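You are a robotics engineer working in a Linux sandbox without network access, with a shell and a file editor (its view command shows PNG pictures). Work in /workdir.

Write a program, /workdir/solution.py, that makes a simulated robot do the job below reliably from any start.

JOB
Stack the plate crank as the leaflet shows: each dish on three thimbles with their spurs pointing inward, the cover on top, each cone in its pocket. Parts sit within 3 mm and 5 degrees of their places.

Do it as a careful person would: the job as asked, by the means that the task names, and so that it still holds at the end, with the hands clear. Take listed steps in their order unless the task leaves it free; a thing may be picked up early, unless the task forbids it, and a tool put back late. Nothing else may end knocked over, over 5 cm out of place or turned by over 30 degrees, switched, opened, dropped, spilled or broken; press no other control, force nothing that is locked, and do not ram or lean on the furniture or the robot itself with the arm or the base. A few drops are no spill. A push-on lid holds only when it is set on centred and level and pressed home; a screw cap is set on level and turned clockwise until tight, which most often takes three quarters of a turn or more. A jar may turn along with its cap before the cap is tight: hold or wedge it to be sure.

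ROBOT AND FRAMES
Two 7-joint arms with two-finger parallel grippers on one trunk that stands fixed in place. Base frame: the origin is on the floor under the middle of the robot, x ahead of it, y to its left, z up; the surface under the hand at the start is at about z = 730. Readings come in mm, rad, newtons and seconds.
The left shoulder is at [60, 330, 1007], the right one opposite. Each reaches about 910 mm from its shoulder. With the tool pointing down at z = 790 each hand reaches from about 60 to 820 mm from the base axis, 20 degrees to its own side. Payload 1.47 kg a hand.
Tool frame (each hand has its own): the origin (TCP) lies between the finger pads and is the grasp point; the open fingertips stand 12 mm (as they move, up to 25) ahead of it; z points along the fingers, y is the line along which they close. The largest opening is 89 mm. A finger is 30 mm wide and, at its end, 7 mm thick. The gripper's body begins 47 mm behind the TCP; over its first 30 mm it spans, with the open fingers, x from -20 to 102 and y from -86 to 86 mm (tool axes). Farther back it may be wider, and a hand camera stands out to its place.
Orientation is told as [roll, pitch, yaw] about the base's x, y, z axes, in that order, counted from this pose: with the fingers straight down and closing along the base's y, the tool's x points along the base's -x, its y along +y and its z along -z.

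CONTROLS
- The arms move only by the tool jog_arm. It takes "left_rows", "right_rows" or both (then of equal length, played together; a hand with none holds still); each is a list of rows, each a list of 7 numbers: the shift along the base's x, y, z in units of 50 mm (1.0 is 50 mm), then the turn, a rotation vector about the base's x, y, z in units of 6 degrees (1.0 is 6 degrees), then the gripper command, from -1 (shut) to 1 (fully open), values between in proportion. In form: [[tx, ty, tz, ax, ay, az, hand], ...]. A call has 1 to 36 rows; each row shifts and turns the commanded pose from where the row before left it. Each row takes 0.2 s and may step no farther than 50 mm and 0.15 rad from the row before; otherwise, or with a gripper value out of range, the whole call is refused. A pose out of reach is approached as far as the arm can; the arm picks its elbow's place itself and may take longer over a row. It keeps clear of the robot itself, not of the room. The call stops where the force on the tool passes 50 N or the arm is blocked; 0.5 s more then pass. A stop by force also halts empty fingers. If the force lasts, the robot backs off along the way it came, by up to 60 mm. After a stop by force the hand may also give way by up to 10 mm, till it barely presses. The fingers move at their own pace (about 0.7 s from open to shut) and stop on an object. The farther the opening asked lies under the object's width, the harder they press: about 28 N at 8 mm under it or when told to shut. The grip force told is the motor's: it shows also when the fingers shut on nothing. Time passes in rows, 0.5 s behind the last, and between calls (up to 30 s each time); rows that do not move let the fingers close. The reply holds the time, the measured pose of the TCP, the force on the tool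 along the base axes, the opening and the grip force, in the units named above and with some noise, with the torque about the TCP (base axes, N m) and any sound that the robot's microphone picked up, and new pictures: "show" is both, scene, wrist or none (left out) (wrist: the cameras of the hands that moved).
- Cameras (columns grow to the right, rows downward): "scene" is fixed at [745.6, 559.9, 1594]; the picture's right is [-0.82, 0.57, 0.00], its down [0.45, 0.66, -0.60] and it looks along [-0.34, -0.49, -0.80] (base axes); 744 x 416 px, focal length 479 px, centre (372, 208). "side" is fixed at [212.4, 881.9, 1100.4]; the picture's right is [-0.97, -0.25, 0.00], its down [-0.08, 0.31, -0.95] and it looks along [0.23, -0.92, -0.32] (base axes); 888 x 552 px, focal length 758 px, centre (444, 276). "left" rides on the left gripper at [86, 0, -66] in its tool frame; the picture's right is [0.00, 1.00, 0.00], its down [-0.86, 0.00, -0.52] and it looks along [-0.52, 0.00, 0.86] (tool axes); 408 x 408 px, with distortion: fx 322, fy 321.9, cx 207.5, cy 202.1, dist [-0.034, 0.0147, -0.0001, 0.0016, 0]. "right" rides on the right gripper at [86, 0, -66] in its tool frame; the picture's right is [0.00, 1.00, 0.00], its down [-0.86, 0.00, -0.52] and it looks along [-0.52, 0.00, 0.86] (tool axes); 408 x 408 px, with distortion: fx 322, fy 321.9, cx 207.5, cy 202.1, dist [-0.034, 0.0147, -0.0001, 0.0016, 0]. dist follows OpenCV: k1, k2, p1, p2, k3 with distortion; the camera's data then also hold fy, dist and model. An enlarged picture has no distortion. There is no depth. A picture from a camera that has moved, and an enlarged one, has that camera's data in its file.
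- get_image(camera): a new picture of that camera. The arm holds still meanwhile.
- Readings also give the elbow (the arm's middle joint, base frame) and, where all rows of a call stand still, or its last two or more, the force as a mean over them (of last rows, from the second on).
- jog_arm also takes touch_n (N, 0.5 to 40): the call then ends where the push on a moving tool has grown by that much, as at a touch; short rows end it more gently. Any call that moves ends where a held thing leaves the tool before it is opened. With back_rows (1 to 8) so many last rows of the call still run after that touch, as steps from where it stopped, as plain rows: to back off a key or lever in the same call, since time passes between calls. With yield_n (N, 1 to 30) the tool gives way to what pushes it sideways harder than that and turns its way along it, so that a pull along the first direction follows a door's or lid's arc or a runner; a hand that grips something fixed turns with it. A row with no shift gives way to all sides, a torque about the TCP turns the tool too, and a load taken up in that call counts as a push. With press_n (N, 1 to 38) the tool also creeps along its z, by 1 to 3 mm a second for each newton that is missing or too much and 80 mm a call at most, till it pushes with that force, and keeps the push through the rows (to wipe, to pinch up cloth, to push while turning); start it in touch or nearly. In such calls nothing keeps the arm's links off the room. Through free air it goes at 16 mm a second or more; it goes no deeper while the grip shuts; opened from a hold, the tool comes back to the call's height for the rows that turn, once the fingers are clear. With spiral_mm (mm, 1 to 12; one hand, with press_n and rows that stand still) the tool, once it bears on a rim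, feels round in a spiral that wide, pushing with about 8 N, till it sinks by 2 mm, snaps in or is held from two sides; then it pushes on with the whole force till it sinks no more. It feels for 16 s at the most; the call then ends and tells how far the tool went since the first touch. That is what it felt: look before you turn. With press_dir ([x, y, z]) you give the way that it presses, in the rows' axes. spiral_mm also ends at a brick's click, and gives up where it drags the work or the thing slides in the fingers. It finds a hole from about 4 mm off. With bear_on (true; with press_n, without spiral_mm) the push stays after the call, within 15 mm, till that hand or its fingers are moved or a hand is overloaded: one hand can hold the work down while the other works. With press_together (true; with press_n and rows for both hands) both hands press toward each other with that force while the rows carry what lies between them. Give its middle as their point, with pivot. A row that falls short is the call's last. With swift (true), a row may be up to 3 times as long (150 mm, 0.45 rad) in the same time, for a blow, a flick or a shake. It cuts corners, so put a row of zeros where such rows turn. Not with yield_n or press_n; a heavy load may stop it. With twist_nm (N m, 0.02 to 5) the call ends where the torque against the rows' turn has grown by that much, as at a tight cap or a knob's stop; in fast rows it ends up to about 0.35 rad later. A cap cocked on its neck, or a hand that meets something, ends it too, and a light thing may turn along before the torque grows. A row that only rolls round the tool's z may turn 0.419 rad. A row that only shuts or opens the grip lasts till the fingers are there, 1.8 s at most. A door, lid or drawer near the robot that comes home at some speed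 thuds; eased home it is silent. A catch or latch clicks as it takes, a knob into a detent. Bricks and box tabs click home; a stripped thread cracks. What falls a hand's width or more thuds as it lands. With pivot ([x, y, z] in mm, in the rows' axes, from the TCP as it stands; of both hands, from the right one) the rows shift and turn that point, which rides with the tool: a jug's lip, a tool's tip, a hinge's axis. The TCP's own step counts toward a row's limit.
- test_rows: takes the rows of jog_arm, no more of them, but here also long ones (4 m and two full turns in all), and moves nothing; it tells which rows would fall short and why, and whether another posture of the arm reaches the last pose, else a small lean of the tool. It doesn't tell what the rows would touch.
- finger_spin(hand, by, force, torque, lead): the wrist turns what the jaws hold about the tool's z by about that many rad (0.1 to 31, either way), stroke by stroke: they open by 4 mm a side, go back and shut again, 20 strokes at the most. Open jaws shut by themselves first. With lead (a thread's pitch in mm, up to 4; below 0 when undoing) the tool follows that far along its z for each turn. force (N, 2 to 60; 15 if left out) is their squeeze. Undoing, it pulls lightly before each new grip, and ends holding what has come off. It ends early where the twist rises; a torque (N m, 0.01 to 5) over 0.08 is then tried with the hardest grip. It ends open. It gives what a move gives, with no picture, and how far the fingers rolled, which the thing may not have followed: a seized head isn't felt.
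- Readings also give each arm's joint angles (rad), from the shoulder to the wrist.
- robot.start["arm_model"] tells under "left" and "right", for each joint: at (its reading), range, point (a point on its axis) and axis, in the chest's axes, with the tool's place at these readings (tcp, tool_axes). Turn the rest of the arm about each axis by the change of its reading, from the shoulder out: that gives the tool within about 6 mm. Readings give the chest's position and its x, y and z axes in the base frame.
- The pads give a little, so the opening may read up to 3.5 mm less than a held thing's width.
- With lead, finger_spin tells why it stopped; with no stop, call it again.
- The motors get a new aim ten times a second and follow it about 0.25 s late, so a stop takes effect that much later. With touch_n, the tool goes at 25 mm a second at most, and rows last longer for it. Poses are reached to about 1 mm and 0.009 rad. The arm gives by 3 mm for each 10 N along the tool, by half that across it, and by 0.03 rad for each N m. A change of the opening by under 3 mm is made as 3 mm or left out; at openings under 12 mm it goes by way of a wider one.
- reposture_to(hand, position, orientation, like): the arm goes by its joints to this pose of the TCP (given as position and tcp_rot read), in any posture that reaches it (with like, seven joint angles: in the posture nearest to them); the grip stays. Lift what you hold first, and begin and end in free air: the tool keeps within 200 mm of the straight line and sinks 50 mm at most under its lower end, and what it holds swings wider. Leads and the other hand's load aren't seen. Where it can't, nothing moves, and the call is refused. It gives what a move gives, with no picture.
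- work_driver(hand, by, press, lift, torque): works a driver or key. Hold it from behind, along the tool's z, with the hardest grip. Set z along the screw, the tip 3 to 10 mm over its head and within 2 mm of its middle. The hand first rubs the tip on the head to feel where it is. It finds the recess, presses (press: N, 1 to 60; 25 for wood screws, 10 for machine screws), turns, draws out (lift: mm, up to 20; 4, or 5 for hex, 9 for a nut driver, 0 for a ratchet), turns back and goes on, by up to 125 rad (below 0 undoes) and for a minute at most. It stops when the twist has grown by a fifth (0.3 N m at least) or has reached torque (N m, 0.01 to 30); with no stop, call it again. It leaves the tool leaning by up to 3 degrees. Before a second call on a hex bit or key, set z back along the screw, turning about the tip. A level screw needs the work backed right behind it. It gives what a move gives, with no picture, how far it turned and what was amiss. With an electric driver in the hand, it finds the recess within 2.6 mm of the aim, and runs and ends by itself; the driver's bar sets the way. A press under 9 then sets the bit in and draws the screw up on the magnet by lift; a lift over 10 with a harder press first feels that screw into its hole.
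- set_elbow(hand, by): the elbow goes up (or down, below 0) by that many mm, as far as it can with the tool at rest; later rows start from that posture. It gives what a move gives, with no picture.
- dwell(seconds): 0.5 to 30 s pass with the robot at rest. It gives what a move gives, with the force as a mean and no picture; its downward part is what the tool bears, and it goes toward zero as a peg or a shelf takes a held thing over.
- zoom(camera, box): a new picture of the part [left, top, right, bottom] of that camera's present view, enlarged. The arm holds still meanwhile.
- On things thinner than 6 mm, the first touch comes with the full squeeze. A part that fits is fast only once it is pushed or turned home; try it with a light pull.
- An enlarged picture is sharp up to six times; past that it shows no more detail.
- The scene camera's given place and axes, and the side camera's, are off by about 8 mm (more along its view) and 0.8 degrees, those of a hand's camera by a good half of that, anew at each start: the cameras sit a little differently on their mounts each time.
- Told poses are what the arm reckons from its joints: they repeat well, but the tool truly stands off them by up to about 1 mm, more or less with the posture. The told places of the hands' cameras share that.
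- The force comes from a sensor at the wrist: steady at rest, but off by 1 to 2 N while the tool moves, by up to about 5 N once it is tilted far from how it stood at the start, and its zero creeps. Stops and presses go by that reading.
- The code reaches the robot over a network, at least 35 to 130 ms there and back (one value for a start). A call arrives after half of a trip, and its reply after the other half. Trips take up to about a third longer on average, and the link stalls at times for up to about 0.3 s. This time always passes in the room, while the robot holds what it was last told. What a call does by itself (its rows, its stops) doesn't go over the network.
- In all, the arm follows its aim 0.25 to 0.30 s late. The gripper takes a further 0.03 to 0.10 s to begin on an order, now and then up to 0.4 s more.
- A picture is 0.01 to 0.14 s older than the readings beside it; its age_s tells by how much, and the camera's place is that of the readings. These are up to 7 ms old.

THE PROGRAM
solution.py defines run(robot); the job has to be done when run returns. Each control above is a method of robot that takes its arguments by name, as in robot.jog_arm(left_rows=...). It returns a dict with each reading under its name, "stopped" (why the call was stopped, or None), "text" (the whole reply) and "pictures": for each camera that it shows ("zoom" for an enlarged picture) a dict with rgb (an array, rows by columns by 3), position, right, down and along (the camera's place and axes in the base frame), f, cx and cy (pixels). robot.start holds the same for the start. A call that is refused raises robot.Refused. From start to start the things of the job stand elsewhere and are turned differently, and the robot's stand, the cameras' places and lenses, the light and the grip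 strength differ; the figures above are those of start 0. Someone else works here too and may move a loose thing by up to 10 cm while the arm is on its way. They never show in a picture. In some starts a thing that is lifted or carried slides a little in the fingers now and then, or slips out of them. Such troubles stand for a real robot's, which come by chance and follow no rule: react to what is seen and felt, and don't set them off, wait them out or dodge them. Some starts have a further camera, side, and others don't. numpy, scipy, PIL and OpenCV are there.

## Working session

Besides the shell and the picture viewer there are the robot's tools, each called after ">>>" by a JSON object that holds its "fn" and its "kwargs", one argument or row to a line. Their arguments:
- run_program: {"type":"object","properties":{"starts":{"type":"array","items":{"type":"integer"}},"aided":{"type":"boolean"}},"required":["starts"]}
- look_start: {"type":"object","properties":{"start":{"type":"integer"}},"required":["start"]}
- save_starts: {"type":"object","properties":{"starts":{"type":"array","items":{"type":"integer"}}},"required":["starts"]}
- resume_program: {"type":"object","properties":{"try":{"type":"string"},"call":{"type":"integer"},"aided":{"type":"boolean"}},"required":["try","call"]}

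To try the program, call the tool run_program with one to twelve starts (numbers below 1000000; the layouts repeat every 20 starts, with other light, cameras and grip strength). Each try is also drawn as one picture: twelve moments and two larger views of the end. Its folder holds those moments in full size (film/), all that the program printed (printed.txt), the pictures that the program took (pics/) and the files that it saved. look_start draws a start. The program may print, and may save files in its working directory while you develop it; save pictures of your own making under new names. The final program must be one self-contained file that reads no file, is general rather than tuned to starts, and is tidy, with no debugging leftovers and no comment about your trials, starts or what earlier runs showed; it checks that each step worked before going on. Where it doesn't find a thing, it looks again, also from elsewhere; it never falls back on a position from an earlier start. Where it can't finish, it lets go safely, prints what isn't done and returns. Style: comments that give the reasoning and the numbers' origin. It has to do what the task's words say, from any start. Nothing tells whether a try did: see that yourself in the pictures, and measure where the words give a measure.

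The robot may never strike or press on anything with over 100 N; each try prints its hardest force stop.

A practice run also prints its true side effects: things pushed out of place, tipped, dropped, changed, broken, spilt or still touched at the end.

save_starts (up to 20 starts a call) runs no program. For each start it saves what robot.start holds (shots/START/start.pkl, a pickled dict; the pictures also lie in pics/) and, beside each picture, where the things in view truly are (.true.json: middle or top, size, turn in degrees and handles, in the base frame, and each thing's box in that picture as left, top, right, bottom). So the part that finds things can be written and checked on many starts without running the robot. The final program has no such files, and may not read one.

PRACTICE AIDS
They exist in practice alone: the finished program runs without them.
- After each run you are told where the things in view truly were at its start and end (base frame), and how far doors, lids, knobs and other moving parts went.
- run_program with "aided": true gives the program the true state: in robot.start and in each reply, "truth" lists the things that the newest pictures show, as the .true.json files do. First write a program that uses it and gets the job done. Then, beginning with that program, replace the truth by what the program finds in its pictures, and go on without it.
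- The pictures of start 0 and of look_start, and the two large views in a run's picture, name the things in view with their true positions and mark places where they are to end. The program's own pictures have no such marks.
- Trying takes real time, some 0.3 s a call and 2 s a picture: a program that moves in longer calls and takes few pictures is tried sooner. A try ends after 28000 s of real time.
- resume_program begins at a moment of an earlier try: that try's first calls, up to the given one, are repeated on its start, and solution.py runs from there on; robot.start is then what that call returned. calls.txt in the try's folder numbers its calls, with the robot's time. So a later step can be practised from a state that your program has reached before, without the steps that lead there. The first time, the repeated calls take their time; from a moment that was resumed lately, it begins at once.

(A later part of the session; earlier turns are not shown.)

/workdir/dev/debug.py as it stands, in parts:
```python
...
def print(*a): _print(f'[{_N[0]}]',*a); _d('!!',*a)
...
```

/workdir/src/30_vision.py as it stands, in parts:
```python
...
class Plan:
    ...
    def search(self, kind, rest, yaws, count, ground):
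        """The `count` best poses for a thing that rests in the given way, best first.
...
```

```bash
cd /workdir && cat src/50_bench.py src/60_grasps.py
```

```text
# ----------------------------------------------------------------------------------------------
# What lies where
# ----------------------------------------------------------------------------------------------

DISHES = ('blue', 'green', 'pink', 'white')     # from the bottom up, as in the leaflet's steps
CONES = ('orange', 'yellow', 'purple')          # from left to right, seen from the rack's side
WORK_AREA = (170, 820), (-700, 560)             # the part of the table that the hands can reach
SMALL = ('thimble', 'cone')

# How to search for each kind: the cell's size (mm), the yaws to try, how many the kit has, their
# colours, and the share of matched edges above which a find is sure; clutter stays below that.
Search = collections.namedtuple('Search', 'cell yaws count colours share')
SEARCHES = {'dish': Search(2.5, [0], 4, DISHES, 0.4),
            'cover': Search(2.5, range(0, 120, 5), 1, (), 0.3),
            'cone': Search(1.5, range(0, 360, 15), 3, CONES, 0.15),
            'thimble': Search(1.5, range(0, 360, 15), 12, (), 0.27)}


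def colour_of(thing, views):
    """The nearest of the colours that this kind comes in, or None if it looks like none of them."""
    patch = moved(thing.pose, ring(25, 5) if thing.kind == 'dish' else ring(3, 15))
    tints = np.vstack([view.tint(patch[None])[0][view.shows(patch)] for view in views])
    if not len(tints):
        return None
    off = {colour: off_colour(np.median(tints, axis=0), colour) for colour in SEARCHES[thing.kind].colours}
    return min(off, key=off.get) if min(off.values()) < 1.5 else None


def find_one(kind, views, area, yaws, level, reach):
    """The best match for a large thing that lies level."""
    found = []
    for at in Plan(views, *area, 4.0).search(kind, UPRIGHT, yaws, 3, level):
        thing = Thing(kind, at)
        share, length = fit([thing], views, doubt(reach, 0.05, 0.02, 3), reach=reach)
        found.append((share * min(1, length / 500), thing))
    return max(found, key=lambda pair: pair[0], default=(0, None))


class Bench:
    """The things on the table."""

    def __init__(self):
        self.table = Thing('table', flat(z=TABLE_Z))
        self.board = self.leaflet = self.base = None
        self.stacked, self.loose = [], []
        self.mirages = []               # parts that seemed to show from afar, but not from close by

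    @property
    def stack(self):
        return [self.base] + self.stacked

    def standing(self, but=None):
        """All that stands on the table and the board, and may hide a part."""
        return [t for t in (self.leaflet, *self.stack, *self.loose) if t is not None and t is not but]

    def move_stack(self, base_pose):
        motion = base_pose @ inv(self.base.pose)
        for thing in self.stack:
            thing.pose = motion @ thing.pose

    def inside_board(self, points, far=0.0, right=0.0):
        """How far within the board's outline, widened on these two sides, the points lie."""
        local = (points[..., :2] - self.board.pose[:2, 3]) @ self.board.pose[:2, :2]
        half = self.board.shape.half[:2]
        return np.minimum(half + (far, 0) - local, half + (0, right) + local).min(-1)

    def level(self, points):
        """No part is under 12 mm wide, so one whose middle is this near to the board stands on it."""
        return np.where(self.inside_board(points) > -5, BOARD_Z, TABLE_Z)

    def settle(self, thing):
        """Lays a part level where it has to be so; returns how well its pose is then known."""
        yaw = 0.01 if thing.kind == 'dish' else 8
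        spot, within = thing.spot, self.inside_board(thing.corners)
        if spot[2, 3] > BOARD_Z + 10:
            return doubt(2, 1, 2, yaw)
        overhangs = within.min() < -15 and within.max() > 0
        if tilt_of(spot) > 8 or overhangs and not (thing.kind in SMALL and thing.rest is UPRIGHT):
            return doubt(3, 3, 4, yaw)      # it may tip over the board's edge
        thing.pose = flat(*spot[:2, 3], self.level(spot[:3, 3]), yaw_of(spot)) @ thing.rest
        return doubt(3, 0.7, 0.3, yaw)

    def gaps(self, shape, at, but=None):
        things = [t for t in (self.table, self.board, *self.standing(but)) if t is not None]
        return np.array([gap_between(shape, at, t.shape, t.pose) for t in things])

    def take_stock(self, views, area, fallen=True, leniency=1.0):
        """Finds the loose parts in this area afresh; the large ones first, as they rule out the rest."""
        (x0, x1), (y0, y1) = area
        self.loose = [t for t in self.loose if not (x0 < t.pose[0, 3] < x1 and y0 < t.pose[1, 3] < y1)]
        plans = {}
        for kind, how in SEARCHES.items():
            known = [t for t in self.stacked + self.loose if t.kind == kind and (t.sure or t.colour)]
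            missing, colours = how.count - len(known), set(how.colours) - {t.colour for t in known}
            if missing <= 0:
                continue
            if how.cell not in plans:
                plans[how.cell] = Plan(views, (x0 - 50, x1 + 50), (y0 - 50, y1 + 50), how.cell)
            plan = plans[how.cell]
            # The table ends 45 mm before the board and 70 mm left of it.
            ground = np.where(self.inside_board(plan.grid, 115, 115) > -35, self.level(plan.grid), np.nan)
            for thing in (self.leaflet, self.base):
                outline = np.rint((thing.corners[:, :2] - plan.grid[0, 0]) / plan.cell).astype(np.int32)
                cv2.fillConvexPoly(ground, cv2.convexHull(outline), np.nan)
            if kind == 'cone':
                ground[~plan.tinted(BOARD_Z + 8, colours)] = np.nan
            found = []
            for rest in RESTS[kind] if fallen else [UPRIGHT]:
                for at in plan.search(kind, rest, how.yaws, 2 * missing + 8, ground):
                    thing = Thing(kind, at)
                    if not self.overlaps(thing):
                        near = [t for t in self.standing() if apart(t.pose, at) < 150]
                        fit([thing], views, self.settle(thing), near, 2.5 * how.cell)
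                        doubted = sum(t.rest is rest and norm(t.middle - thing.middle) < 12 for t in self.mirages)
                        found.append((evenly_matched(thing, views, near) * 0.6 ** doubted, thing))
            for share, thing in sorted(found, key=lambda pair: -pair[0]):
                thing.colour, thing.sure = colour_of(thing, views) if how.colours else None, share > how.share
                if (missing and share > leniency * how.share and not self.overlaps(thing)
                        and (thing.colour in colours or not how.colours)):
                    self.loose.append(thing)
                    colours.discard(thing.colour)
                    missing -= 1

    def overlaps(self, thing):
        return any(gap_between(thing.shape, thing.pose, t.shape, t.pose) < -2.5 or norm(t.middle - thing.middle) < 8
                   for t in self.standing(thing))

    def free_spots(self, thing, near):
        """Level poses on the board where a hand has room round this part, the nearest first."""
        spots = moved(self.board.pose, [(x, y, 0) for x in range(-125, 126, 25) for y in range(-400, 401, 25)])
        spots = spots[self.inside_board(spots) > thing.shape.half[:2].max() + 10]
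        room = np.min([norm(spots[:, None, :2] - t.corners[::3, :2], axis=2).min(1) - 45 * (t is self.base)
                       for t in self.standing(thing)], axis=0) - thing.shape.half[:2].max()
        room[norm(spots[:, :2] - self.base.middle[:2], axis=1) < 150] = -100
        order = np.argsort(norm(spots[:, :2] - near[:2], axis=1) + 10 * np.maximum(0, 50 - room))
        return [flat(*spots[k, :2], BOARD_Z) for k in order if room[k] > 10]


# ----------------------------------------------------------------------------------------------
# Choosing a grasp that suits both the place where a part lies and the place where it goes
# ----------------------------------------------------------------------------------------------

# tool: the tool's pose in the part's frame; width: what the jaws then hold; opening: before that.
Grasp = collections.namedtuple('Grasp', 'cost tool width opening')
Move = collections.namedtuple('Move', 'cost hand grasp start goal')


def grasps(point, azimuth, width, play, floor, top, leans, slides=(0,), cost=0.0):
    """Level jaws on an upright line through `point`, with the camera toward `azimuth`.

    The fingers reach down to the height `floor` and the gripped faces end at `top`. The hand may
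    lean about the jaws' line, and the part may sit `slide` mm off the middle of the 31 mm pads.
    """
    for lean, slide in itertools.product(leans, slides):
        turn = about('z', azimuth + 180) @ DOWN @ about('y', lean)
        height = floor + 15.5 * abs(turn[2, 0]) + slide * turn[2, 0]
        if top - height >= 4:
            lost = (height - floor) / (top - floor)
            yield Grasp(cost + 3 * lost + abs(slide) / 20, pose((*point, height) - turn @ (slide, 0, 25), turn),
                        width, width + 2 * play)


def placing_grasps():
    """Grasps that hold a part in a well-known pose and leave it free to go into its place."""
    table = collections.defaultdict(list)
    # A thimble: the tips stay 3 mm above the spur. With the spur about 60 degrees to one side, the
    # camera sees both it and the peg below; past 120 degrees the thimble hides it.
    for azimuth in range(-120, 121, 15):
        table['thimble'] += grasps((0, 0), azimuth, 22, 7, SPUR_TOP + 3, 29, (0, -15, 15, -30, 30),
                                   cost=((abs(azimuth) - 60) / 50) ** 2)
    # A dish is wider than the jaws open, so they pinch its wall. The flat inner pad meets it with
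    # its edges, 37 mm from the middle, and the outer one at 45 mm.
    for azimuth in (-90, 90):
        table['dish'] += grasps((41, 0), azimuth, 8, 8, 7.5, 16.5, (0, -10, 10))
    for azimuth in range(0, 360, 15):
        table['cover'] += grasps((0, 0), azimuth, 24, 8, 10.5, 25, (0, -15, 15))
    # A cone: by its foot, of which 9.5 mm stand out of the pocket. One pad lies on a slanted side
    # (17.4 degrees) and the other on the far corner, or both lie on the parallel sides.
    leans, slides = (0, -8, 8, -15, 15, -22, 22, -30, 30), (0, -5, 5, -9, 9)
    for half_turn in (0, 180):
        for side in (-1, 1):
            table['cone'] += grasps((4.9, -side), half_turn + 17.4 * side, 21, 5, 7.5, 15.5, leans, slides)
        table['cone'] += grasps((0, 0), half_turn + 90, 16, 5, 7.5, 15.5, leans, slides)
    return table


def makeshift_grasps():
    """Grasps that only serve to bring a part to a spot where a placing grasp gets at it."""
    table = collections.defaultdict(list)
    # A cone whose foot is hemmed in: by its spire, one pad on a face and one on the far edge.
    for (point, azimuth), half_turn in itertools.product((((-1, 0), 90), ((1, -2), 31), ((1, 2), -31)), (0, 180)):
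        table['cone'] += grasps(point, azimuth + half_turn, 9.5, 8, 19, 57, (0, -15, 15, -30, 30), cost=2.0)
    # A fallen part: across its axis, with the tips 2 mm above the ground and clear of the spur or
    # the foot. A hand that leans toward the part's top can stand it up by leaning the other way;
    # with the camera underneath it can lean 35 degrees at most. In a tight spot: end to end.
    ways = (0, 0), (180, 0), (0, -28), (0, -35), (180, 55), (180, 62)
    for kind, width, heights in (('thimble', 22, (28, 28, 21, 18, 13, 12)), ('cone', 9.5, (34, 34, 32, 31, 27, 25))):
        for rest in RESTS[kind][1:]:
            own = [grasp for (azimuth, lean), height in zip(ways, heights)
                   for grasp in grasps(moved(rest, (0, 0, height))[:2], azimuth, width, 7, 2, 40, [lean])]
            own += [grasp for azimuth in (-90, 90)
                    for grasp in grasps((0, 0), azimuth, 2 * SHAPES[kind].half[2], 6, 2, 40, [0], cost=2.0)]
            table[kind] += [grasp._replace(tool=inv(rest) @ grasp.tool) for grasp in own]
    return table


PLACING, MAKESHIFT = placing_grasps(), makeshift_grasps()
# Turns about its own axis that leave a part as it is: where it lies, and in its place. A dish's
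# grip (its +x side) has to come down between two columns, which stand at 60, 180 and 300 degrees.
ALIKE = {'dish': range(0, 360, 15)}
ALIKE_IN_PLACE = {'dish': (0, 120, 240), 'cover': (0, 120, 240)}


def crowding(bench, tool, opening, but, room=4.0):
    """How tight it is for a hand that comes straight down to this pose; infinite if it can't."""
    if bench.inside_board(moved(tool, WRIST)) < -170:       # the wall is 300 mm from the board
        return np.inf
    shape = hand_shape(round(opening))
    # Heights are known better than outlines, so 3 mm less room will do underneath.
    gaps = bench.gaps(shape, lifted(tool, 3), but)
    for height in (20, 45, 80):
        if gaps.min() >= room:
            gaps = np.minimum(gaps, bench.gaps(shape, lifted(tool, height), but))
    return np.sum((np.maximum(0, 14 - gaps) / 6) ** 2) if gaps.min() >= room else np.inf


def choose_move(bench, hands, thing, offered, goals, shunned, reaches):
    """The easiest way to take a part to one of the goals with one of the offered grasps, or None.

    `hands` and `goals` pair each with a cost of its own; `shunned` are tool poses that have failed.
    """
    starts = [thing.pose @ flat(yaw=yaw) for yaw in ALIKE.get(thing.kind, [0])]
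    options = []
    for (cost, hand), grasp in itertools.product(hands, offered):
        # The jaws' line has to be about level at both ends, or one finger meets the ground first.
        takes, puts = ([(extra + hand.strain(at @ grasp.tool), at) for extra, at in end
                        if abs((at @ grasp.tool)[2, 1]) < 0.4] for end in ([(0, at) for at in starts], goals))
        options += [Move(cost + grasp.cost + a + b, hand, grasp, start, goal)
                    for (a, start), (b, goal) in itertools.product(takes, puts) if a + b < np.inf]
    options.sort(key=lambda move: move.cost)
    known, out_of_reach = {}, collections.defaultdict(set)

    def tightness(move, at):
        key = id(at), id(move.grasp)
        if key in out_of_reach[move.hand]:
            return np.inf
        if key not in known:
            tool = at @ move.grasp.tool
            repeats = sum(np.all(np.abs(step_between(tool, bad)) < doubt(12, 12, 10, 20)) for bad in shunned)
            known[key] = crowding(bench, tool, move.grasp.opening, thing) + 2 * repeats
        # Where an arm has fallen short, the like poses will mostly be out of its reach as well.
        return known[key] + 0.3 * len(out_of_reach[move.hand])

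    for _ in range(20):
        # The room round the hand is slow to work out, so only for options that may still win.
        best, least = None, np.inf
        for move in options:
            cost = move.cost
            if cost >= least:
                break
            cost += tightness(move, move.start)
            if cost < least and cost + tightness(move, move.goal) < least:
                best, least = move, cost + tightness(move, move.goal)
        if best is None:
            return None
        take, put = best.start @ best.grasp.tool, best.goal @ best.grasp.tool
        way = [lifted(take, 100), take, lifted(take, 100), lifted(put, 60), put]
        if not reaches or reaches(best.hand, way):
            return best._replace(cost=least)
        end = best.goal if reaches(best.hand, way[:2]) else best.start
        out_of_reach[best.hand].add((id(end), id(best.grasp)))
    return None
```

```bash
cd /workdir && cat src/70_job.py; cat dev/debug.py
```

```text
# ----------------------------------------------------------------------------------------------
# The job
# ----------------------------------------------------------------------------------------------

HOVER = 45.0        # parts and places are looked at from this height over the final pose
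# How far a part goes down in touch with others: a peg, the columns round a dish, a pocket.
TRAVEL_IN = {'thimble': 9.0, 'dish': 30.0, 'cover': 9.0, 'cone': 6.0}


def leaflet_steps():
    """Each part in the leaflet's order, with its place in the base's frame."""
    for tier, colour in enumerate(DISHES):
        z = PLATE_TOP + tier * TIER
        for x, y, _ in COLUMNS:
            yield Thing('thimble', flat(x, y, z, heading((-x, -y))))
        yield Thing('dish', flat(z=z + SPUR_TOP), colour)
    yield Thing('cover', flat(z=PLATE_TOP + len(DISHES) * TIER))
    for (x, y, _), colour in zip(POCKETS, CONES):
        yield Thing('cone', flat(x, y, PLATE_TOP), colour)


def best_fit(thing, starts, views, spread, others, reach, axes=np.eye(3)):
    """Fits from each start and keeps the best; the first is the likeliest and wins near ties."""
    results = []
    for k, start in enumerate(starts):
        trial = thing.at(start)
        share, length = fit([trial], views, spread, others, reach, axes)
        results.append((share * min(1, length / 60) + 0.02 * (k == 0), trial.pose))
    share, thing.pose = max(results, key=lambda result: result[0])
    return share


class Job:
    def __init__(self, robot):
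        self.right, self.left = Hand(robot, 'right'), Hand(robot, 'left')
        self.hand = self.left           # the one at work; the other one waits at its own side
        self.bench = Bench()
        self.held = None                # the part in the hand, with its pose in the tool frame
        self.width = 0.0                # of the held part between the jaws
        self.attempt = None             # the tool pose that is being tried
        self.shunned = []               # those that have failed in this step

    # ---- Getting about ----

    def travel(self, goal, opening=None, exact=True):
        """Up, across and down, crossing as low as keeps hand and load 20 mm from everything."""
        hand = self.hand
        bodies = [(hand_shape(round(max(hand.opening, opening or 0))), np.eye(4))]
        if self.held:
            bodies.append((self.held.shape, self.held.pose))
        lowest = max(hand.pose[2, 3], goal[2, 3])
        for height in lowest + np.arange(0, 300, 25) if self.bench.base else [lowest]:
            up, over = lifted(hand.pose, height - hand.pose[2, 3]), lifted(goal, height - goal[2, 3])
            count = 2 + int(apart(up, over) / 25 + abs(hand.twist(up) - hand.twist(over)) / 15)
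            if not self.bench.base or all(self.bench.gaps(shape, tool @ at).min() >= 20 for shape, at in bodies
                                          for tool in hand.path(up, over, np.linspace(0, 1, count))):
                break
        if up[2, 3] > hand.pose[2, 3] + 3:
            hand.move(up, exact=False)
        hand.raise_elbow()
        if over[2, 3] > goal[2, 3] + 3:
            hand.move(over, opening, exact)
            hand.raise_elbow()
        hand.move(goal, opening, exact)

    def park(self):
        at = np.array([350.0, 470.0 * self.hand.sign, 1000.0])
        if norm(self.hand.pose[:3, 3] - at) > 30:
            self.travel(tool_pose(at, self.hand.bearing(at) + 180), exact=False)

    def use(self, hand):
        if hand is not self.hand:
            self.park()
            self.hand = hand

    def look_down(self, x, y, height=350.0):
        self.travel(self.hand.facing((x, y, BOARD_Z), height, 180, 31), None if self.held else OPEN, exact=False)
        return self.hand.look()

    # ---- Finding things ----

    def sweep(self, hand, shift=0.0):
        """Views from 350 mm, 440 mm wide: most of this hand's side of the table shows in two or more."""
        self.use(hand)
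        ys = (-40, -260, -480) if hand is self.right else (370, 150)
        return [self.look_down(x + shift / 2, y + shift)
                for k, y in enumerate(ys) for x in (370, 600)[::-1 if k % 2 else 1]]

    def calibrate(self):
        """Ties this hand and its camera to the base: by one touch, and by views from four sides."""
        hand, base = self.hand, self.bench.base
        middle = base.pose[:3, 3]
        plate = tool_pose(middle + (0, 0, PLATE_TOP + fingertips(0)), hand.bearing(middle) + 60)
        self.travel(lifted(plate, 60), 0)
        hand.move(lifted(plate, 10))
        touched = hand.feel(lifted(plate, -8), 3, 1.5)
        error = plate[2, 3] - hand.pose[2, 3]
        hand.move(lifted(plate, 60))
        if not touched or abs(error) > 4:
            raise Trouble('the base is not where it was seen')
        hand.shift((0, 0, error))
        views = []
        for twist, distance in ((-140, 270), (-60, 210), (60, 270), (140, 210)):
            tool = hand.facing(moved(base.pose, (20, 0, PLATE_TOP)), distance, hand.bearing(middle) + 180 + twist)
            self.travel(tool, OPEN, exact=False)
            views.append(hand.look())
        seen = base.at(base.pose)
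        fit([seen], views, doubt(15, 0.05, 0.05, 4), reach=12, calibrate=True)
        if min(fit([seen.at(seen.pose)], [view], doubt(0.5, 0.5, 0.1, 0.2), reach=1)[0] for view in views) < 0.4:
            hand.mount = hand.told_mount
            raise Trouble('the views of the base disagree')
        hand.mount_doubt = 1.0
        rack = moved(seen.pose, [[(98, y, 21) for y in range(-60, 61, 5)]])
        hand.cast = hand.cast + np.median(np.vstack([view.tint(rack)[0] for view in views]), 0) - TINTS['ceramic']
        # Each arm's told positions are up to about 1 mm off; the second one adopts the first one's.
        if hand is self.left and apart(seen.pose, base.pose) < 5:
            hand.shift(base.pose[:3, 3] - seen.pose[:3, 3])
        else:
            base.pose = flat(*seen.pose[:2, 3], BOARD_Z, yaw_of(seen.pose))

    def find_base(self, views):
        """Before calibration the camera may be 15 mm off along its view, hence three heights."""
        share, base = max((find_one('base', views, WORK_AREA, range(0, 360, 5), BOARD_Z + dz, 8)
                           for dz in (0, -12, 12)), key=lambda found: found[0])
        if share < 0.3:
            raise Trouble("the base doesn't show")
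        found = flat(*base.pose[:2, 3], BOARD_Z, yaw_of(base.pose))
        self.bench.base = self.bench.base or base
        self.bench.move_stack(found)

    def survey(self):
        bench, views = self.bench, []
        for hand in (self.right, self.left):
            for shift in (0, 60, -60):
                own = self.sweep(hand, shift)
                try:
                    if hand is self.right or shift:
                        self.find_base(own)
                    self.calibrate()
                    break
                except Trouble as trouble:
                    print(f'Looking again: {trouble}.')
            else:
                raise Trouble("the base can't be found")
            views += own
            if hand is self.right:
                y = bench.base.pose[1, 3]
                self.travel(hand.facing((750, y - 90, 860), 420, hand.bearing((500, y)) - 35, -12), exact=False)
                facing_leaflet = hand.look()
        share, bench.board = find_one('board', views, WORK_AREA, np.arange(-9, 9.1, 0.75), TABLE_Z, 8)
        if share < 0.3:
            raise Trouble("the board doesn't show")
        _, bench.leaflet = find_one('leaflet', [facing_leaflet], ((500, 1050), (-450, 350)), np.arange(-15, 15.1, 1.5),
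                                    TABLE_Z, 15)
        bench.take_stock(views, WORK_AREA, fallen=False, leniency=0.65)

    def look_round(self, point):
        """A part isn't where it was: it may have been moved by 100 mm, or have fallen near here."""
        x, y = np.clip(point[0], 320, 620), point[1]
        views = [self.look_down(x + dx, y + dy, 330) for dx, dy in ((-40, -70), (60, 0), (-40, 70))]
        self.bench.take_stock(views, ((point[0] - 150, point[0] + 150), (y - 150, y + 150)))

    def candidates(self, wanted):
        """The parts that would do. The nearest to the stack go first, while the stack is still low."""
        for shift in (0, 70, -70, None):
            parts = [t for t in self.bench.loose if (t.kind, t.colour) == (wanted.kind, wanted.colour)]
            if parts:
                return sorted(parts, key=lambda t: (not t.sure, apart(t.pose, self.bench.base.pose)))
            if shift is not None:
                views = self.sweep(self.right, shift) + self.sweep(self.left, shift)
                self.bench.take_stock(views, WORK_AREA, leniency=0.65)
        raise Stuck(f'no {wanted} can be found')

    def sight(self, thing):
        """Measures a loose part from close by. How it is turned may have been misjudged from afar."""
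        views = [self.hand.look(thing.corners, 14)]
        spread = self.bench.settle(thing)
        starts = [thing.pose]
        if thing.kind in SMALL and thing.rest is UPRIGHT:
            starts += [thing.pose @ flat(yaw=yaw) for yaw in range(20, 360, 20)]
        elif thing.kind in SMALL:
            starts += [thing.spot @ flat(yaw=yaw) @ rest for yaw in (0, 180) for rest in RESTS[thing.kind][1:]]
        if best_fit(thing, starts, views, spread, self.bench.standing(thing), 6) < 0.42:
            self.bench.loose.remove(thing)
            self.bench.mirages.append(thing.at(starts[0]))
            self.look_round(thing.middle)
            raise Trouble(f"the {thing} isn't where it was seen")

    def measure_stack(self, view, others):
        """The base's pose as this view has it, which takes out the arm's error in this posture."""
        stack = [thing.at(thing.pose) for thing in self.bench.stack]
        share, length = fit(stack, [view], doubt(1.2, 0.7, 0.05, 0.4), others, 3)
        if share < 0.3 or length < 60:
            x, y = self.bench.base.pose[:2, 3]
            self.find_base([self.look_down(min(x, 600), y + dy) for dy in (-60, 60)])
            raise Trouble("the stack isn't where it was seen")
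        return stack

    # ---- Handling parts ----

    def reaches(self, hand, poses):
        self.use(hand)                  # or the other arm might count as being in the way
        return hand.can_follow(poses)

    def plan(self, thing, goals, placing, check_reach=True):
        hands = [(0.0 if hand is self.hand else 0.7, hand) for hand in (self.right, self.left)]
        offered = PLACING[thing.kind] + ([] if placing else MAKESHIFT[thing.kind])
        return choose_move(self.bench, hands, thing, offered, goals, self.shunned, check_reach and self.reaches)

    def plan_stop(self, thing, goals):
        """A move that stands the part up in a free spot, or else lays it so that this can be done next."""
        between = (thing.pose[:3, 3] + self.bench.base.pose[:3, 3]) / 2
        self.bench.loose.remove(thing)
        try:
            spots = self.bench.free_spots(thing, between)[:40:8]
            for rest, spot in itertools.product([UPRIGHT] + [thing.rest] * (thing.rest is not UPRIGHT), spots):
                turned = [spot @ flat(yaw=yaw) for yaw in range(0, 360, 30)]
                onward = goals if rest is UPRIGHT else [(0, at) for at in turned]
                moves = [(self.plan(thing.at(at @ rest), onward, rest is UPRIGHT, False), at @ rest) for at in turned]
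                move = self.plan(thing, [(move.cost, stop) for move, stop in moves if move], False)
                if move and self.plan(thing.at(move.goal), onward, rest is UPRIGHT):
                    return move
        finally:
            self.bench.loose.append(thing)
        return None

    def choose(self, parts, goals):
        """The first part that the hands can take, the move, and whether it ends in the part's place."""
        for thing in parts:
            move = thing.rest is UPRIGHT and self.plan(thing, goals, True)
            if move:
                return thing, move, True
            move = self.plan_stop(thing, goals)
            if move:
                return thing, move, False
        self.look_round(parts[0].middle)
        raise Trouble(f'the hands have no way to take the {parts[0]}')

    def take(self, parts, goals):
        """Picks one of the parts up; returns the pose to take it to, and whether that is its place."""
        for _ in range(4):
            thing, move, direct = self.choose(parts, goals)
            self.use(move.hand)
            hand, grasp, thing.pose = move.hand, move.grasp, move.start
            above = lifted(thing.pose @ grasp.tool, HOVER)
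            if thing.rest is not UPRIGHT:       # from a hand that leans far, the part would be out of view
                above = hand.facing(thing.middle, 170, yaw_and_lean(above)[0])
            self.travel(above, grasp.opening)
            self.sight(thing)
            tool = thing.pose @ grasp.tool
            if (np.all(np.abs(step_between(move.start, thing.pose)) < doubt(5, 5, 6, 10))
                    and crowding(self.bench, tool, grasp.opening, thing, 3) < np.inf):
                break
        else:
            raise Trouble(f"the {thing} doesn't show the same way twice")
        self.attempt = tool
        if thing.rest is not UPRIGHT:
            self.travel(lifted(tool, HOVER))
        hand.move(lifted(tool, HOVER - 8))
        if hand.feel(tool, 5, 3) and hand.pose[2, 3] > tool[2, 3] + 2:
            raise Trouble(f'the fingers met something {hand.pose[2, 3] - tool[2, 3]:.0f} mm above the {thing}')
        hand.fingers(0)
        self.width = grasp.width
        if not self.gripping():
            width = hand.opening
            hand.fingers(grasp.opening)
            raise Trouble(f'the jaws closed to {width:.0f} mm on the {thing}')
        self.bench.loose.remove(thing)
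        self.held = thing.at(inv(hand.pose) @ thing.pose)
        self.held.pose[1, 3] = inv(grasp.tool)[1, 3]        # the jaws centre what they grip
        self.attempt = None
        hand.move(lifted(hand.pose, 25))
        self.attempt = move.goal @ grasp.tool
        return move.goal, direct

    def gripping(self):
        """The pads give, so the opening may read up to 3.5 mm under the part's width."""
        return -4.5 < self.hand.opening - self.width < 3

    def measure_held(self, view):
        """Where the part sits in the fingers now: it may have shifted in them since it was taken."""
        tool = view.tool
        thing = self.held.at(tool @ self.held.pose)
        spin = {'dish': 0.01, 'cone': 0.6}.get(thing.kind, 4)
        spread = np.r_[1.5, 0.8, 1, np.radians([0.7, 2, spin])]
        share = best_fit(thing, [thing.pose], [view], spread, (), 3, tool[:3, :3])
        strayed = norm(step_between(self.held.pose, inv(tool) @ thing.pose)[:5] / spread[:5]) > 2.5
        # A slide keeps to the plane of the pads. The farther it would be, the clearer it has to show.
        slid = thing.at(thing.pose)
        starts = [tool @ pose((x, 0, z + 15), about('y', angle)) @ pose((0, 0, -15)) @ self.held.pose
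                  for x, z, angle in itertools.product((0, -6, 6), (0, 4, 8), (0, -12, 12))]
        gain = best_fit(slid, starts, [view], spread * (3, 1, 4, 1, 4, 2), (), 5, tool[:3, :3]) - share
        slide = step_between(thing.pose, slid.pose)
        if gain > 0.03 * (not strayed) + 0.005 * norm(slide[:3]) + 0.01 * np.degrees(norm(slide[3:])):
            thing.pose = slid.pose
            share = best_fit(thing, [thing.pose], [view], spread, (), 2, tool[:3, :3])
        if share < 0.3:
            raise Trouble(f"the {thing} doesn't show properly in the fingers")
        self.held.pose = inv(tool) @ thing.pose
        return thing

    def aim(self, goal):
        """From above the goal, measures part and stack in one view; returns the goal and the tool's pose."""
        hand = self.hand
        place = inv(self.bench.base.pose) @ goal
        tool = goal @ inv(self.held.pose)
        for _ in range(4):
            above = lifted(tool, HOVER)
            if apart(above, hand.pose) < 25:
                hand.move(above)
            else:
                self.travel(above)
            view = hand.look(np.vstack([moved(hand.pose, self.held.corners), self.held.at(goal).corners]), 22)
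            thing = self.measure_held(view)
            goal = self.measure_stack(view, [thing])[0].pose @ place
            before, tool = tool, goal @ inv(self.held.pose)
            on_bench = self.bench.base.pose @ place @ inv(self.held.pose)
            if crowding(self.bench, on_bench, self.width + 8, None, 1.5) == np.inf:
                raise Trouble(f'the {thing} has shifted too far in the fingers')
            if np.all(np.abs(step_between(before, tool)) < doubt(4, 4, 4, 6)):
                return goal, tool
        raise Trouble(f'the {self.held} keeps shifting in the fingers')

    def put(self, goal):
        """Lowers the held part till it is felt to rest at the right height, and lets go."""
        hand, kind = self.hand, self.held.kind
        for _ in range(3):
            seat, tool = self.aim(goal)
            hand.move(lifted(tool, TRAVEL_IN[kind] + 6))
            # The others are pushed home lightly. A dish is held by one side and would tip on its spurs.
            touched = hand.feel(lifted(tool, 0.2 if kind == 'dish' else -2.5), 3, 1.5)
            if kind == 'cone' and 1.5 < hand.pose[2, 3] - tool[2, 3] < 8:       # caught on the pocket's rim
                hand.jog([[0.0] * 6 + [hand.command]] * 3, press_n=4, spiral_mm=2.5, press_dir=[0, 0, -1])
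            if not self.gripping():
                raise Trouble(f'the {self.held} left the fingers')
            proud = touched * (hand.pose[2, 3] - tool[2, 3])
            if proud < 1.5:
                return self.let_go(seat)
            print(f'The {self.held} stopped {proud:.1f} mm above its seat; aiming again.')
        raise Trouble(f"the {self.held} won't go home")

    def set_down(self, stop):
        """Lowers the held part onto the board till it touches, and lets go."""
        tool = stop @ inv(self.held.pose)
        self.travel(lifted(tool, 22))
        self.hand.feel(lifted(tool, -6), 3, 2)
        if not self.gripping():
            raise Trouble(f'the {self.held} left the fingers')
        self.let_go(stop)

    def let_go(self, at):
        thing, self.held = self.held.at(at), None
        self.bench.loose.append(thing)
        self.hand.fingers(self.width + 10)
        self.hand.move(lifted(self.hand.pose, HOVER))
        return thing

    def check(self, thing, place):
        """Looks whether the part has stayed in its place, within 70 % of the 3 mm and 5 degrees allowed."""
        view = self.hand.look(thing.corners, 25)
        stack = self.measure_stack(view, [thing])
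        goal = stack[0].pose @ place
        spin = 0.01 if thing.kind == 'dish' else 4
        share = best_fit(thing, [goal], [view], doubt(1.5, 0.8, 1.5, spin), stack, 3)
        error = step_between(goal, thing.pose)
        if share < 0.3 or norm(error[:3]) > 2.1 or np.degrees(norm(error[3:])) > 3:
            raise Trouble(f'the {thing} sits {norm(error[:3]):.1f} mm and {np.degrees(norm(error[3:])):.1f}'
                          f' degrees off its place (edges matched: {share:.0%})')
        self.bench.loose.remove(thing)
        self.bench.stacked.append(thing.at(self.bench.base.pose @ place))

    def empty_hand(self):
        """What the hand still holds is set down on the board; what it has lost is looked for."""
        hand, held = self.hand, self.held
        if held and self.gripping():
            def awkwardness(stop):
                tool = stop @ inv(held.pose)
                cost = hand.strain(tool) + apart(tool, hand.pose) / 200 + 3 * (tilt_of(stop) > 45)
                return cost if cost == np.inf else cost + min(20, crowding(self.bench, tool, self.width + 10, None))

            spots = self.bench.free_spots(held, hand.pose[:3, 3])[:30:5]
            self.set_down(min((spot @ flat(yaw=yaw) @ rest for spot in spots for yaw in range(0, 360, 30)
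                               for rest in RESTS[held.kind]), key=awkwardness))
        elif held:
            self.held = None
            self.look_round(hand.pose[:3, 3])

    def do_step(self, wanted):
        self.shunned = []
        for _ in range(12):
            self.attempt = None
            try:
                self.empty_hand()
                goals = [(0, self.bench.base.pose @ wanted.pose @ flat(yaw=yaw))
                         for yaw in ALIKE_IN_PLACE.get(wanted.kind, [0])]
                goal, direct = self.take(self.candidates(wanted), goals)
                if direct:
                    place = inv(self.bench.base.pose) @ goal
                    return self.check(self.put(goal), place)
                self.set_down(goal)
            except Trouble as trouble:
                print(f'Trying again: {trouble}.')
                if self.attempt is not None:
                    self.shunned.append(self.attempt)
        raise Stuck(f"the {wanted} didn't get into its place")


def run(robot):
    job = Job(robot)
    steps = list(leaflet_steps())
    try:
        job.survey()
        for step in steps:
            job.do_step(step)
        print('The crank is stacked.')
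    except (Trouble, Stuck, robot.Refused) as reason:
        print(f'Stopping: {reason}. Not done:', ', '.join(map(str, steps[len(job.bench.stacked):])))
    for finish in (job.empty_hand, job.park):
        try:
            finish()
        except (Trouble, robot.Refused) as reason:
            print(f'While clearing the hands: {reason}.')

# ======== development hooks ========
import pickle, sys, time, builtins
_LOG=[]; _VIEWS=[]; _T=[0.0]; _TRUTH=[None]; _N=[0]; _OUT=[]
def _d(*a): _OUT.append(f'[{_N[0]} {_T[0]:.0f}s] '+' '.join(str(x) for x in a))
_print=print
def print(*a): _print(f'[{_N[0]}]',*a); _d('!!',*a)
def _ps(T): return f'({T[0,3]:.1f},{T[1,3]:.1f},{T[2,3]:.1f}) y{yaw_of(T):.1f} t{tilt_of(T):.1f}'
def _st(s): return f'd({s[0]:.1f},{s[1]:.1f},{s[2]:.1f}|'+','.join(f'{a:.1f}' for a in np.degrees(s[3:]))+')'
class _Robot:
    def __init__(s,r): s._r=r; s.start=r.start; s.Refused=r.Refused
    def __getattr__(s,n):
        f=getattr(s._r,n)
        def g(**k):
            r=f(**k); _N[0]+=1; _T[0]=r.get('time_s',_T[0])
            if r.get('truth'): _TRUTH[0]=r['truth']
            if r.get('stopped') and 'spiral_mm' not in k and ('touch_n' not in k or 'touch' not in r['stopped']): _d('STOP',r['stopped'],[(r[h+'_position'],r[h+'_opening']) for h in('left','right') if h+'_rows' in k])
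            if 'spiral_mm' in k: _d('SPIRAL',r['text'][r['text'].find('right_elbow'):].replace('\n',' ')[35:400])
            for key in r:
                if 'sound' in key or 'heard' in key: _d('SOUND',key,r[key])
                if 'fall short' in key: _d('short',str(r[key])[:170])
            return r
        return g
def _wrap(cls,name,after):
    f=getattr(cls,name) if cls else globals()[name]
    def g(*a,**k):
        t=time.process_time(); r=f(*a,**k); after(r,time.process_time()-t,*a,**k); return r
    setattr(cls,name,g) if cls else globals().__setitem__(name,g)
def _look(v,t,h,*a,**k):
    v.n=len(_VIEWS); _VIEWS.append(dict(call=_N[0],f=v.f,centre=v.centre,told_tool=v.told_tool,opening=h.opening,side=h.side,mount=h.mount,told_mount=h.told_mount,offset=h.offset,cast=h.cast,truth=_TRUTH[0]))
_wrap(Hand,'look',_look)
def _bf(r,t,thing,starts,views,spread,others,*a,**k):
    who=sys._getframe(2).f_code.co_name; _d(' ',who,f'v{views[0].n}',thing,f'q{r:.2f}',_ps(thing.pose),_st(np.kron(np.eye(2),(a[1] if len(a)>1 else np.eye(3)).T)@step_between(starts[0],thing.pose)),f'n{len(starts)}')
    _LOG.append((who,views[0].n,r,[(thing.kind,thing.pose)],[(o.kind,o.pose) for o in others],starts[0]))
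_wrap(None,'best_fit',_bf)
_fit=fit
def fit(things,views,spread,others=(),*a,**k):
    p=things[0].pose; r=_fit(things,views,spread,others,*a,**k); who=sys._getframe(1).f_code.co_name
    if who in('measure_stack','calibrate','<genexpr>','find_one','take_stock'):
        if who in('measure_stack','calibrate') or who=='find_one' and r[0]>.45: _d(' ',who,f'v{views[0].n}',things[0],f'q{r[0]:.2f} L{r[1]:.0f}',_ps(things[0].pose),_st(step_between(p,things[0].pose)))
        if who=='measure_stack': _LOG.append((who,views[0].n,r[0],[(o.kind,o.pose) for o in things],[(o.kind,o.pose) for o in others],p))
    return r
_wrap(Hand,'feel',lambda r,t,h,goal,n,s,**k:_d('  feel',r,_st(step_between(goal,h.pose)),h.force,h.opening))
_wrap(Hand,'fingers',lambda r,t,h,o:_d('  fingers',o,h.opening,h.force))
def _plan(m,t,job,thing,goals,placing,chk=True):
    if not chk: return
    if m: _d('plan',thing,_ps(thing.pose),m.hand.side,f'cost {m.cost:.1f} to {_ps(m.goal)} L{np.degrees(norm(yaw_and_lean(m.start@m.grasp.tool)[1])):.0f}/{np.degrees(norm(yaw_and_lean(m.goal@m.grasp.tool)[1])):.0f} w{m.grasp.width} az{wrap(yaw_and_lean(m.grasp.tool)[0]-180):.0f} lean{np.degrees(np.arcsin(m.grasp.tool[2,0])):.0f} at{m.grasp.tool[:3,3].round()} tw {m.hand.twist(m.start@m.grasp.tool):.0f}/{m.hand.twist(m.goal@m.grasp.tool):.0f} {t:.1f}s')
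    else: _d('plan',thing,_ps(thing.pose),'NONE',f'{t:.1f}s')
_wrap(Job,'plan',_plan)
_wrap(Bench,'take_stock',lambda r,t,b,*a,**k:_d('stock',f'{t:.0f}s',', '.join(f'{x} {x.pose[:3,3].round()}'+(f' t{tilt_of(x.pose):.0f}' if tilt_of(x.pose)>2 else '') for x in b.loose)))
_JOB=[]
_wrap(Job,'__init__',lambda r,t,j,*a:_JOB.append(j))
_run=run
def run(robot):
    try: _run(_Robot(robot))
    finally:
        j=_JOB[0]; open('debug.txt','w').write('\n'.join(_OUT)+'\n')
        pickle.dump(dict(log=_LOG,views=_VIEWS,things=[(t.kind,t.colour,t.pose) for t in [j.bench.board]+j.bench.standing() if t]),open('debug.pkl','wb'))
```

```bash
cd /workdir && ls runs | tail -20 && cat dev/f.sh && cat dev/sub.py && cat > /tmp/ms.py <<'E'
import re,glob,numpy as np
for f in sorted(glob.glob('runs/*/debug.txt'))[-14:]:
    rows=[]
    for l in open(f):
        m=re.search(r'measure_stack v\d+ base q([\d.]+) L(\d+).*d\((.*?),(.*?),(.*?)\|(.*?),(.*?),(.*?)\)',l)
        if m: rows.append([float(x) for x in m.groups()])
    if not rows: continue
    r=np.array(rows); d=np.hypot(r[:,2],r[:,3])
    print(f.split('/')[1],len(r),'q',np.percentile(r[:,0],[0,10,50]).round(2),'L',r[:,1].min(),'d',np.percentile(d,[50,90,100]).round(1),'mean',r[:,2:5].mean(0).round(1),'yaw',np.percentile(abs(r[:,7]),[50,90,100]).round(1))
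E
python3 /tmp/ms.py
```

```text
010_start39
011_start1
012_start1
013_start1
014_start1
015_start1
016_start1
017_start1
018_start1
018_start2
018_start3
019_start42
019_start44
019_start46
019_start47
019_start51
019_start58
020_start58
021_start18
022_start5
#!/bin/bash
# f.sh RUN from to [width] [extra -v pattern]
awk -F'[][ ]' -v a=$2 -v b=$3 '$2>=a && $2<=b' /workdir/runs/$1*/debug.txt | grep -v "STOP.*as much" | grep -vE "${5:-zzzz}" | sed -E 's/^\[([0-9]+) [0-9]+s\] +/\1 /' | cut -c1-${4:-170}
import glob
def sub(f,a,b):
    f=glob.glob(f'/workdir/src/{f}*.py')[0]; s=open(f).read(); assert s.count(a)==1,(f,a,s.count(a)); open(f,'w').write(s.replace(a,b))
014_start1 8 q [0.6  0.61 0.65] L 555.0 d [0.5 0.5 0.6] mean [-0.4 -0.3  1.3] yaw [0.  0.2 0.3]
015_start1 8 q [0.62 0.65 0.67] L 256.0 d [0.5 1.  1. ] mean [-0.5 -0.3  0.4] yaw [0.4 0.6 0.6]
018_start1 28 q [0.6  0.61 0.69] L 122.0 d [0.5 0.9 1. ] mean [ 0.2 -0.2  0. ] yaw [0.1 0.3 0.7]
018_start2 38 q [0.51 0.58 0.68] L 147.0 d [0.4 1.  1.4] mean [0.3 0.3 0.1] yaw [0.1 0.3 0.5]
018_start3 41 q [0.52 0.59 0.67] L 148.0 d [0.4 0.7 1.4] mean [ 0.1  0.  -0. ] yaw [0.1 0.3 0.5]
019_start42 42 q [0.52 0.63 0.73] L 134.0 d [0.3 1.5 2.7] mean [ 0.2 -0.2 -0. ] yaw [0.1 0.3 0.5]
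019_start44 43 q [0.61 0.63 0.69] L 157.0 d [0.7 2.6 3.7] mean [-0.2 -0.6 -0.3] yaw [0.2 1.  1.2]
019_start46 24 q [0.62 0.66 0.75] L 116.0 d [0.8 1.2 1.3] mean [-0.  -0.2  0.1] yaw [0.2 0.6 0.8]
019_start47 32 q [0.67 0.7  0.74] L 134.0 d [0.4 0.7 1.1] mean [ 0.2 -0.1  0.2] yaw [0.2 0.4 0.6]
019_start51 41 q [0.5  0.54 0.62] L 101.0 d [0.6 1.4 2. ] mean [ 0.1  0.2 -0.2] yaw [0.2 0.5 0.9]
019_start58 48 q [0.52 0.58 0.7 ] L 149.0 d [0.9 2.1 2.4] mean [ 0.8 -0.6  0.2] yaw [0.1 0.3 0.5]
022_start5 27 q [0.44 0.49 0.74] L 128.0 d [0.7 3.  3.1] mean [-0.  -1.  -0.2] yaw [0.7 1.6 1.8]
```

```bash
cd /workdir && for r in 019_start44 019_start58 019_start42; do echo $r; grep -E "measure_stack|SPIRAL|!!" runs/$r/debug.txt | sed -E 's/^\[([0-9]+) [0-9]+s\] +/\1 /; s/measure_stack //; s/base //' | awk '{ if ($0 ~ /SPIRAL|!!/) print substr($0,1,150); else printf "%s %s; ", $1, $NF }' | sed -E 's/\|-?0\.0,-?0\.0,/|/g' | fold -w 220; echo; done; ls runs/019_start44
```

```text
019_start44
74 d(-0.4,-0.0,0.2|-0.8); 79 d(-0.1,0.2,0.0|-0.4); 92 d(-0.1,-0.2,-0.0|0.1); 97 d(-0.1,-0.4,-0.1|0.1); 109 d(0.4,-0.6,-0.2|0.1); 114 d(0.3,-0.5,0.2|0.1); 128 d(-0.5,-0.5,-0.0|-0.9); 133 d(-0.4,-0.3,0.2|-1.2); 146 d(0.4,-
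0.2,0.0|-0.2); 151 d(0.7,-0.2,-0.3|-0.1); 163 d(0.8,-0.5,-0.0|0.2); 168 d(0.7,-0.3,0.1|0.2); 180 d(0.5,-0.5,-0.1|-0.3); 185 d(0.5,-0.6,0.1|-0.3); 198 d(0.4,-0.4,-0.4|-0.0); 203 d(0.5,-0.4,0.2|-0.1); 214 d(-0.3,-0.4,-0.6|
0.0); 219 d(-0.2,-1.0,-0.2|0.3); 232 d(0.5,-0.6,0.2|-0.2); 237 d(0.6,-0.4,0.0|-0.2); 249 d(0.3,-0.3,-0.2|-0.0); 254 d(0.1,-0.3,-0.1|-0.1); 267 d(0.2,-0.4,0.0|-0.0); 272 d(0.1,-0.4,0.5|-0.1); 283 d(0.3,0.3,-0.9|-0.3); 288
 d(0.1,-0.1,-0.3|-0.0); 300 d(0.5,-0.1,-0.5|-0.2); 305 d(1.0,-0.2,-0.4|0.0); 317 d(0.8,-0.8,0.2|-0.3); 322 d(0.7,-0.7,-0.1|-0.2); 336 d(-0.8,-1.1,0.1|-1.0); 341 d(-1.0,-0.9,-0.0|-1.1); 352 d(-0.9,0.0,-0.6|0.1,0.0,-1.0); 
357 d(-0.8,-0.3,-0.4|0.1,0.0,-1.0); 371 d(-0.8,0.7,-1.5|0.2); 371 !! Trying again: the orange cone has shifted too far in the fingers.
389 d(-1.0,0.6,-1.4|0.1); 389 !! Trying again: the orange cone has shifted too far in the fingers.
406 d(-0.5,0.6,-1.5|0.1); 406 !! Trying again: the orange cone has shifted too far in the fingers.
425 d(-1.4,0.7,-1.5|0.2); 428 SPIRAL ] right joints allow a turn about the tool's z of: [1.92, -5.061] the right tool went since the first touch: [-3.2, -3.2, 0.0] chest positi
431 d(-1.8,-2.5,-0.7|-0.5); 444 d(-1.9,-2.9,0.2|-0.2); 447 SPIRAL ] right joints allow a turn about the tool's z of: [1.92, -4.887] the right tool went since the first touch: [-0.9, -0.7, -3.5] chest posit
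450 d(-1.8,-2.3,-0.5|-0.2); 477 d(-1.8,-3.2,-0.0|-0.4); 482 d(-2.4,-2.4,-0.9|-0.1); 482 !! The crank is stacked.

019_start58
74 d(0.2,-0.2,0.2|0.2); 79 d(0.4,-0.1,0.0|0.2); 92 d(1.0,-1.1,-0.1|0.0); 97 d(1.0,-0.4,0.5|-0.0); 108 d(0.5,-0.8,0.0|0.1); 110 !! The thimble stopped 5.9 mm above its seat; aiming again.
112 d(0.6,-0.7,0.2|0.2); 117 d(0.4,-0.8,0.1|0.2); 131 d(-0.1,-0.1,-0.0|-0.0); 136 d(0.0,0.1,0.0|-0.0); 159 d(1.3,-0.6,0.5|0.3); 164 d(1.1,-0.4,0.8|0.2); 176 d(1.3,-0.0,0.2|-0.0); 181 d(1.0,0.3,0.0|-0.2); 194 d(0.9,-0.1,0
.2|0.5); 199 d(0.6,-0.1,0.3|0.5); 213 d(0.3,0.3,-0.0|0.1); 218 d(0.2,0.2,0.1|0.3); 231 d(1.0,-0.5,0.4|0.0,0.1,0.3); 236 d(0.5,-0.5,0.6|0.2); 248 d(1.5,-0.1,-0.6|-0.4); 253 d(1.1,-0.3,-0.3|-0.3); 257 !! Trying again: the 
right hand ended 3 mm from its goal (stopped in row 4 (right hand): the arm was blocked (forearm on something outside); the c
261 !! Trying again: the right hand ended 8 mm from its goal (stopped in row 2 (right hand): the arm was blocked (forearm on something outside); the c
274 d(0.2,-0.9,0.8|0.1); 279 d(0.4,-0.8,0.6|0.0,0.1,0.3); 292 d(0.7,0.1,1.3|-0.0,0.1,0.1); 297 d(0.9,-0.1,1.3|-0.0,0.1,0.2); 308 d(0.7,0.0,0.5|0.1); 313 d(0.6,-0.5,0.3|0.2); 325 d(1.0,0.2,0.2|-0.2); 330 d(0.8,0.2,0.1|-0.
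4); 343 d(0.3,-0.2,-0.1|-0.0,0.1,0.3); 348 d(0.0,-0.4,-0.0|0.2); 362 d(-0.2,-0.1,0.1|-0.1,-0.0,0.4); 367 d(0.1,-0.0,0.2|-0.1,-0.0,0.3); 378 d(0.2,-0.1,-0.4|0.1); 383 d(-0.0,-0.1,-0.5|0.1); 397 d(1.5,-1.8,0.2|-0.1); 402 d
(1.8,-1.6,-0.4|0.1); 429 d(1.6,-1.2,0.4|-0.0); 429 !! Trying again: the yellow cone has shifted too far in the fingers.
448 d(1.5,-1.3,0.3|-0.1); 448 !! Trying again: the yellow cone has shifted too far in the fingers.
467 d(1.6,-1.5,0.4|0.0); 467 !! Trying again: the yellow cone has shifted too far in the fingers.
486 d(1.7,-1.3,0.4|-0.1); 486 !! Trying again: the yellow cone has shifted too far in the fingers.
505 d(1.5,-1.5,0.5|-0.1); 505 !! Trying again: the yellow cone has shifted too far in the fingers.
524 d(1.4,-1.4,0.4|-0.1); 524 !! Trying again: the yellow cone has shifted too far in the fingers.
543 d(1.4,-1.4,0.4|-0.1); 543 !! Trying again: the yellow cone has shifted too far in the fingers.
562 d(1.3,-1.4,0.4|-0.0); 562 !! Trying again: the yellow cone has shifted too far in the fingers.
581 d(1.3,-1.6,0.3|-0.1); 581 !! Trying again: the yellow cone has shifted too far in the fingers.
600 d(1.4,-1.0,0.3|-0.1); 600 !! Trying again: the yellow cone has shifted too far in the fingers.
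619 d(1.3,-1.4,0.5|0.0); 619 !! Trying again: the yellow cone has shifted too far in the fingers.
619 !! Stopping: the yellow cone didn't get into its place. Not done: yellow cone, purple cone

019_start42
76 d(0.2,0.1,0.2|0.0); 81 d(0.0,-0.1,0.1|0.0); 93 !! Trying again: the thimble isn't where it was seen.
104 d(0.0,0.2,-0.3|-0.0); 109 d(-0.0,0.6,-0.0|-0.0); 122 d(-0.3,-0.3,0.3|-0.1); 127 d(-0.4,-0.1,-0.2|-0.1); 140 d(-0.0,-0.0,0.2|-0.2); 145 d(-0.2,-0.1,0.3|-0.3); 156 d(-0.1,0.1,-0.2|0.2); 158 !! The thimble stopped 2.9 m
m above its seat; aiming again.
160 d(0.1,-0.2,-0.1|0.1); 162 !! The thimble stopped 1.5 mm above its seat; aiming again.
164 d(0.1,-0.4,-0.3|0.1); 169 d(-0.2,-0.1,-0.4|0.1); 180 d(-0.1,-0.2,0.2|-0.1); 185 d(-0.2,-0.1,0.1|-0.1); 198 d(-0.1,0.1,0.2|-0.1); 203 d(0.1,0.2,-0.0|0.1); 216 d(0.5,-0.1,0.3|-0.5); 221 d(0.2,-0.2,0.0|0.1,0.0,-0.5); 23
2 d(-0.1,-0.3,-0.3|-0.1); 237 d(0.1,-0.3,-0.2|-0.0); 250 d(0.2,0.1,-0.5|-0.2); 255 d(0.2,0.3,-0.1|-0.2); 267 d(-0.0,-0.3,0.1|-0.1); 272 d(0.1,0.0,0.2|-0.0); 285 d(-0.1,0.1,0.2|-0.2); 290 d(0.0,-0.0,0.5|0.0,0.1,-0.1); 301
 d(0.1,-0.2,-0.0|-0.1); 306 d(0.4,-0.1,-0.2|-0.2); 318 d(0.2,0.3,0.1|-0.0); 323 d(0.2,0.2,-0.1|0.1); 336 d(-0.1,-0.4,-0.1|0.0,0.1,-0.2); 341 d(0.4,-0.4,0.1|-0.1); 354 d(0.2,0.2,0.6|0.1,0.1,-0.2); 359 d(-0.0,0.1,0.6|0.0,0
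.1,-0.3); 370 d(0.2,-0.2,-0.5|-0.1); 375 d(0.3,-0.3,-0.5|-0.2); 387 d(0.3,-0.6,0.1|-0.3); 390 SPIRAL ] right joints allow a turn about the tool's z of: [4.887, -1.745] the right tool went since the first touch: [0.4, -1.
4, 0.2] chest positi
393 d(1.6,-0.9,-0.7|0.3); 408 d(1.2,-1.3,-0.0|0.1); 413 d(1.7,-1.1,-0.5|0.3); 441 d(0.5,-1.5,0.9|0.1); 446 d(2.0,-1.8,-1.2|0.1); 446 !! The crank is stacked.

calls.txt
debug.pkl
debug.txt
film
film.png
pics
printed.txt
solution.py
```

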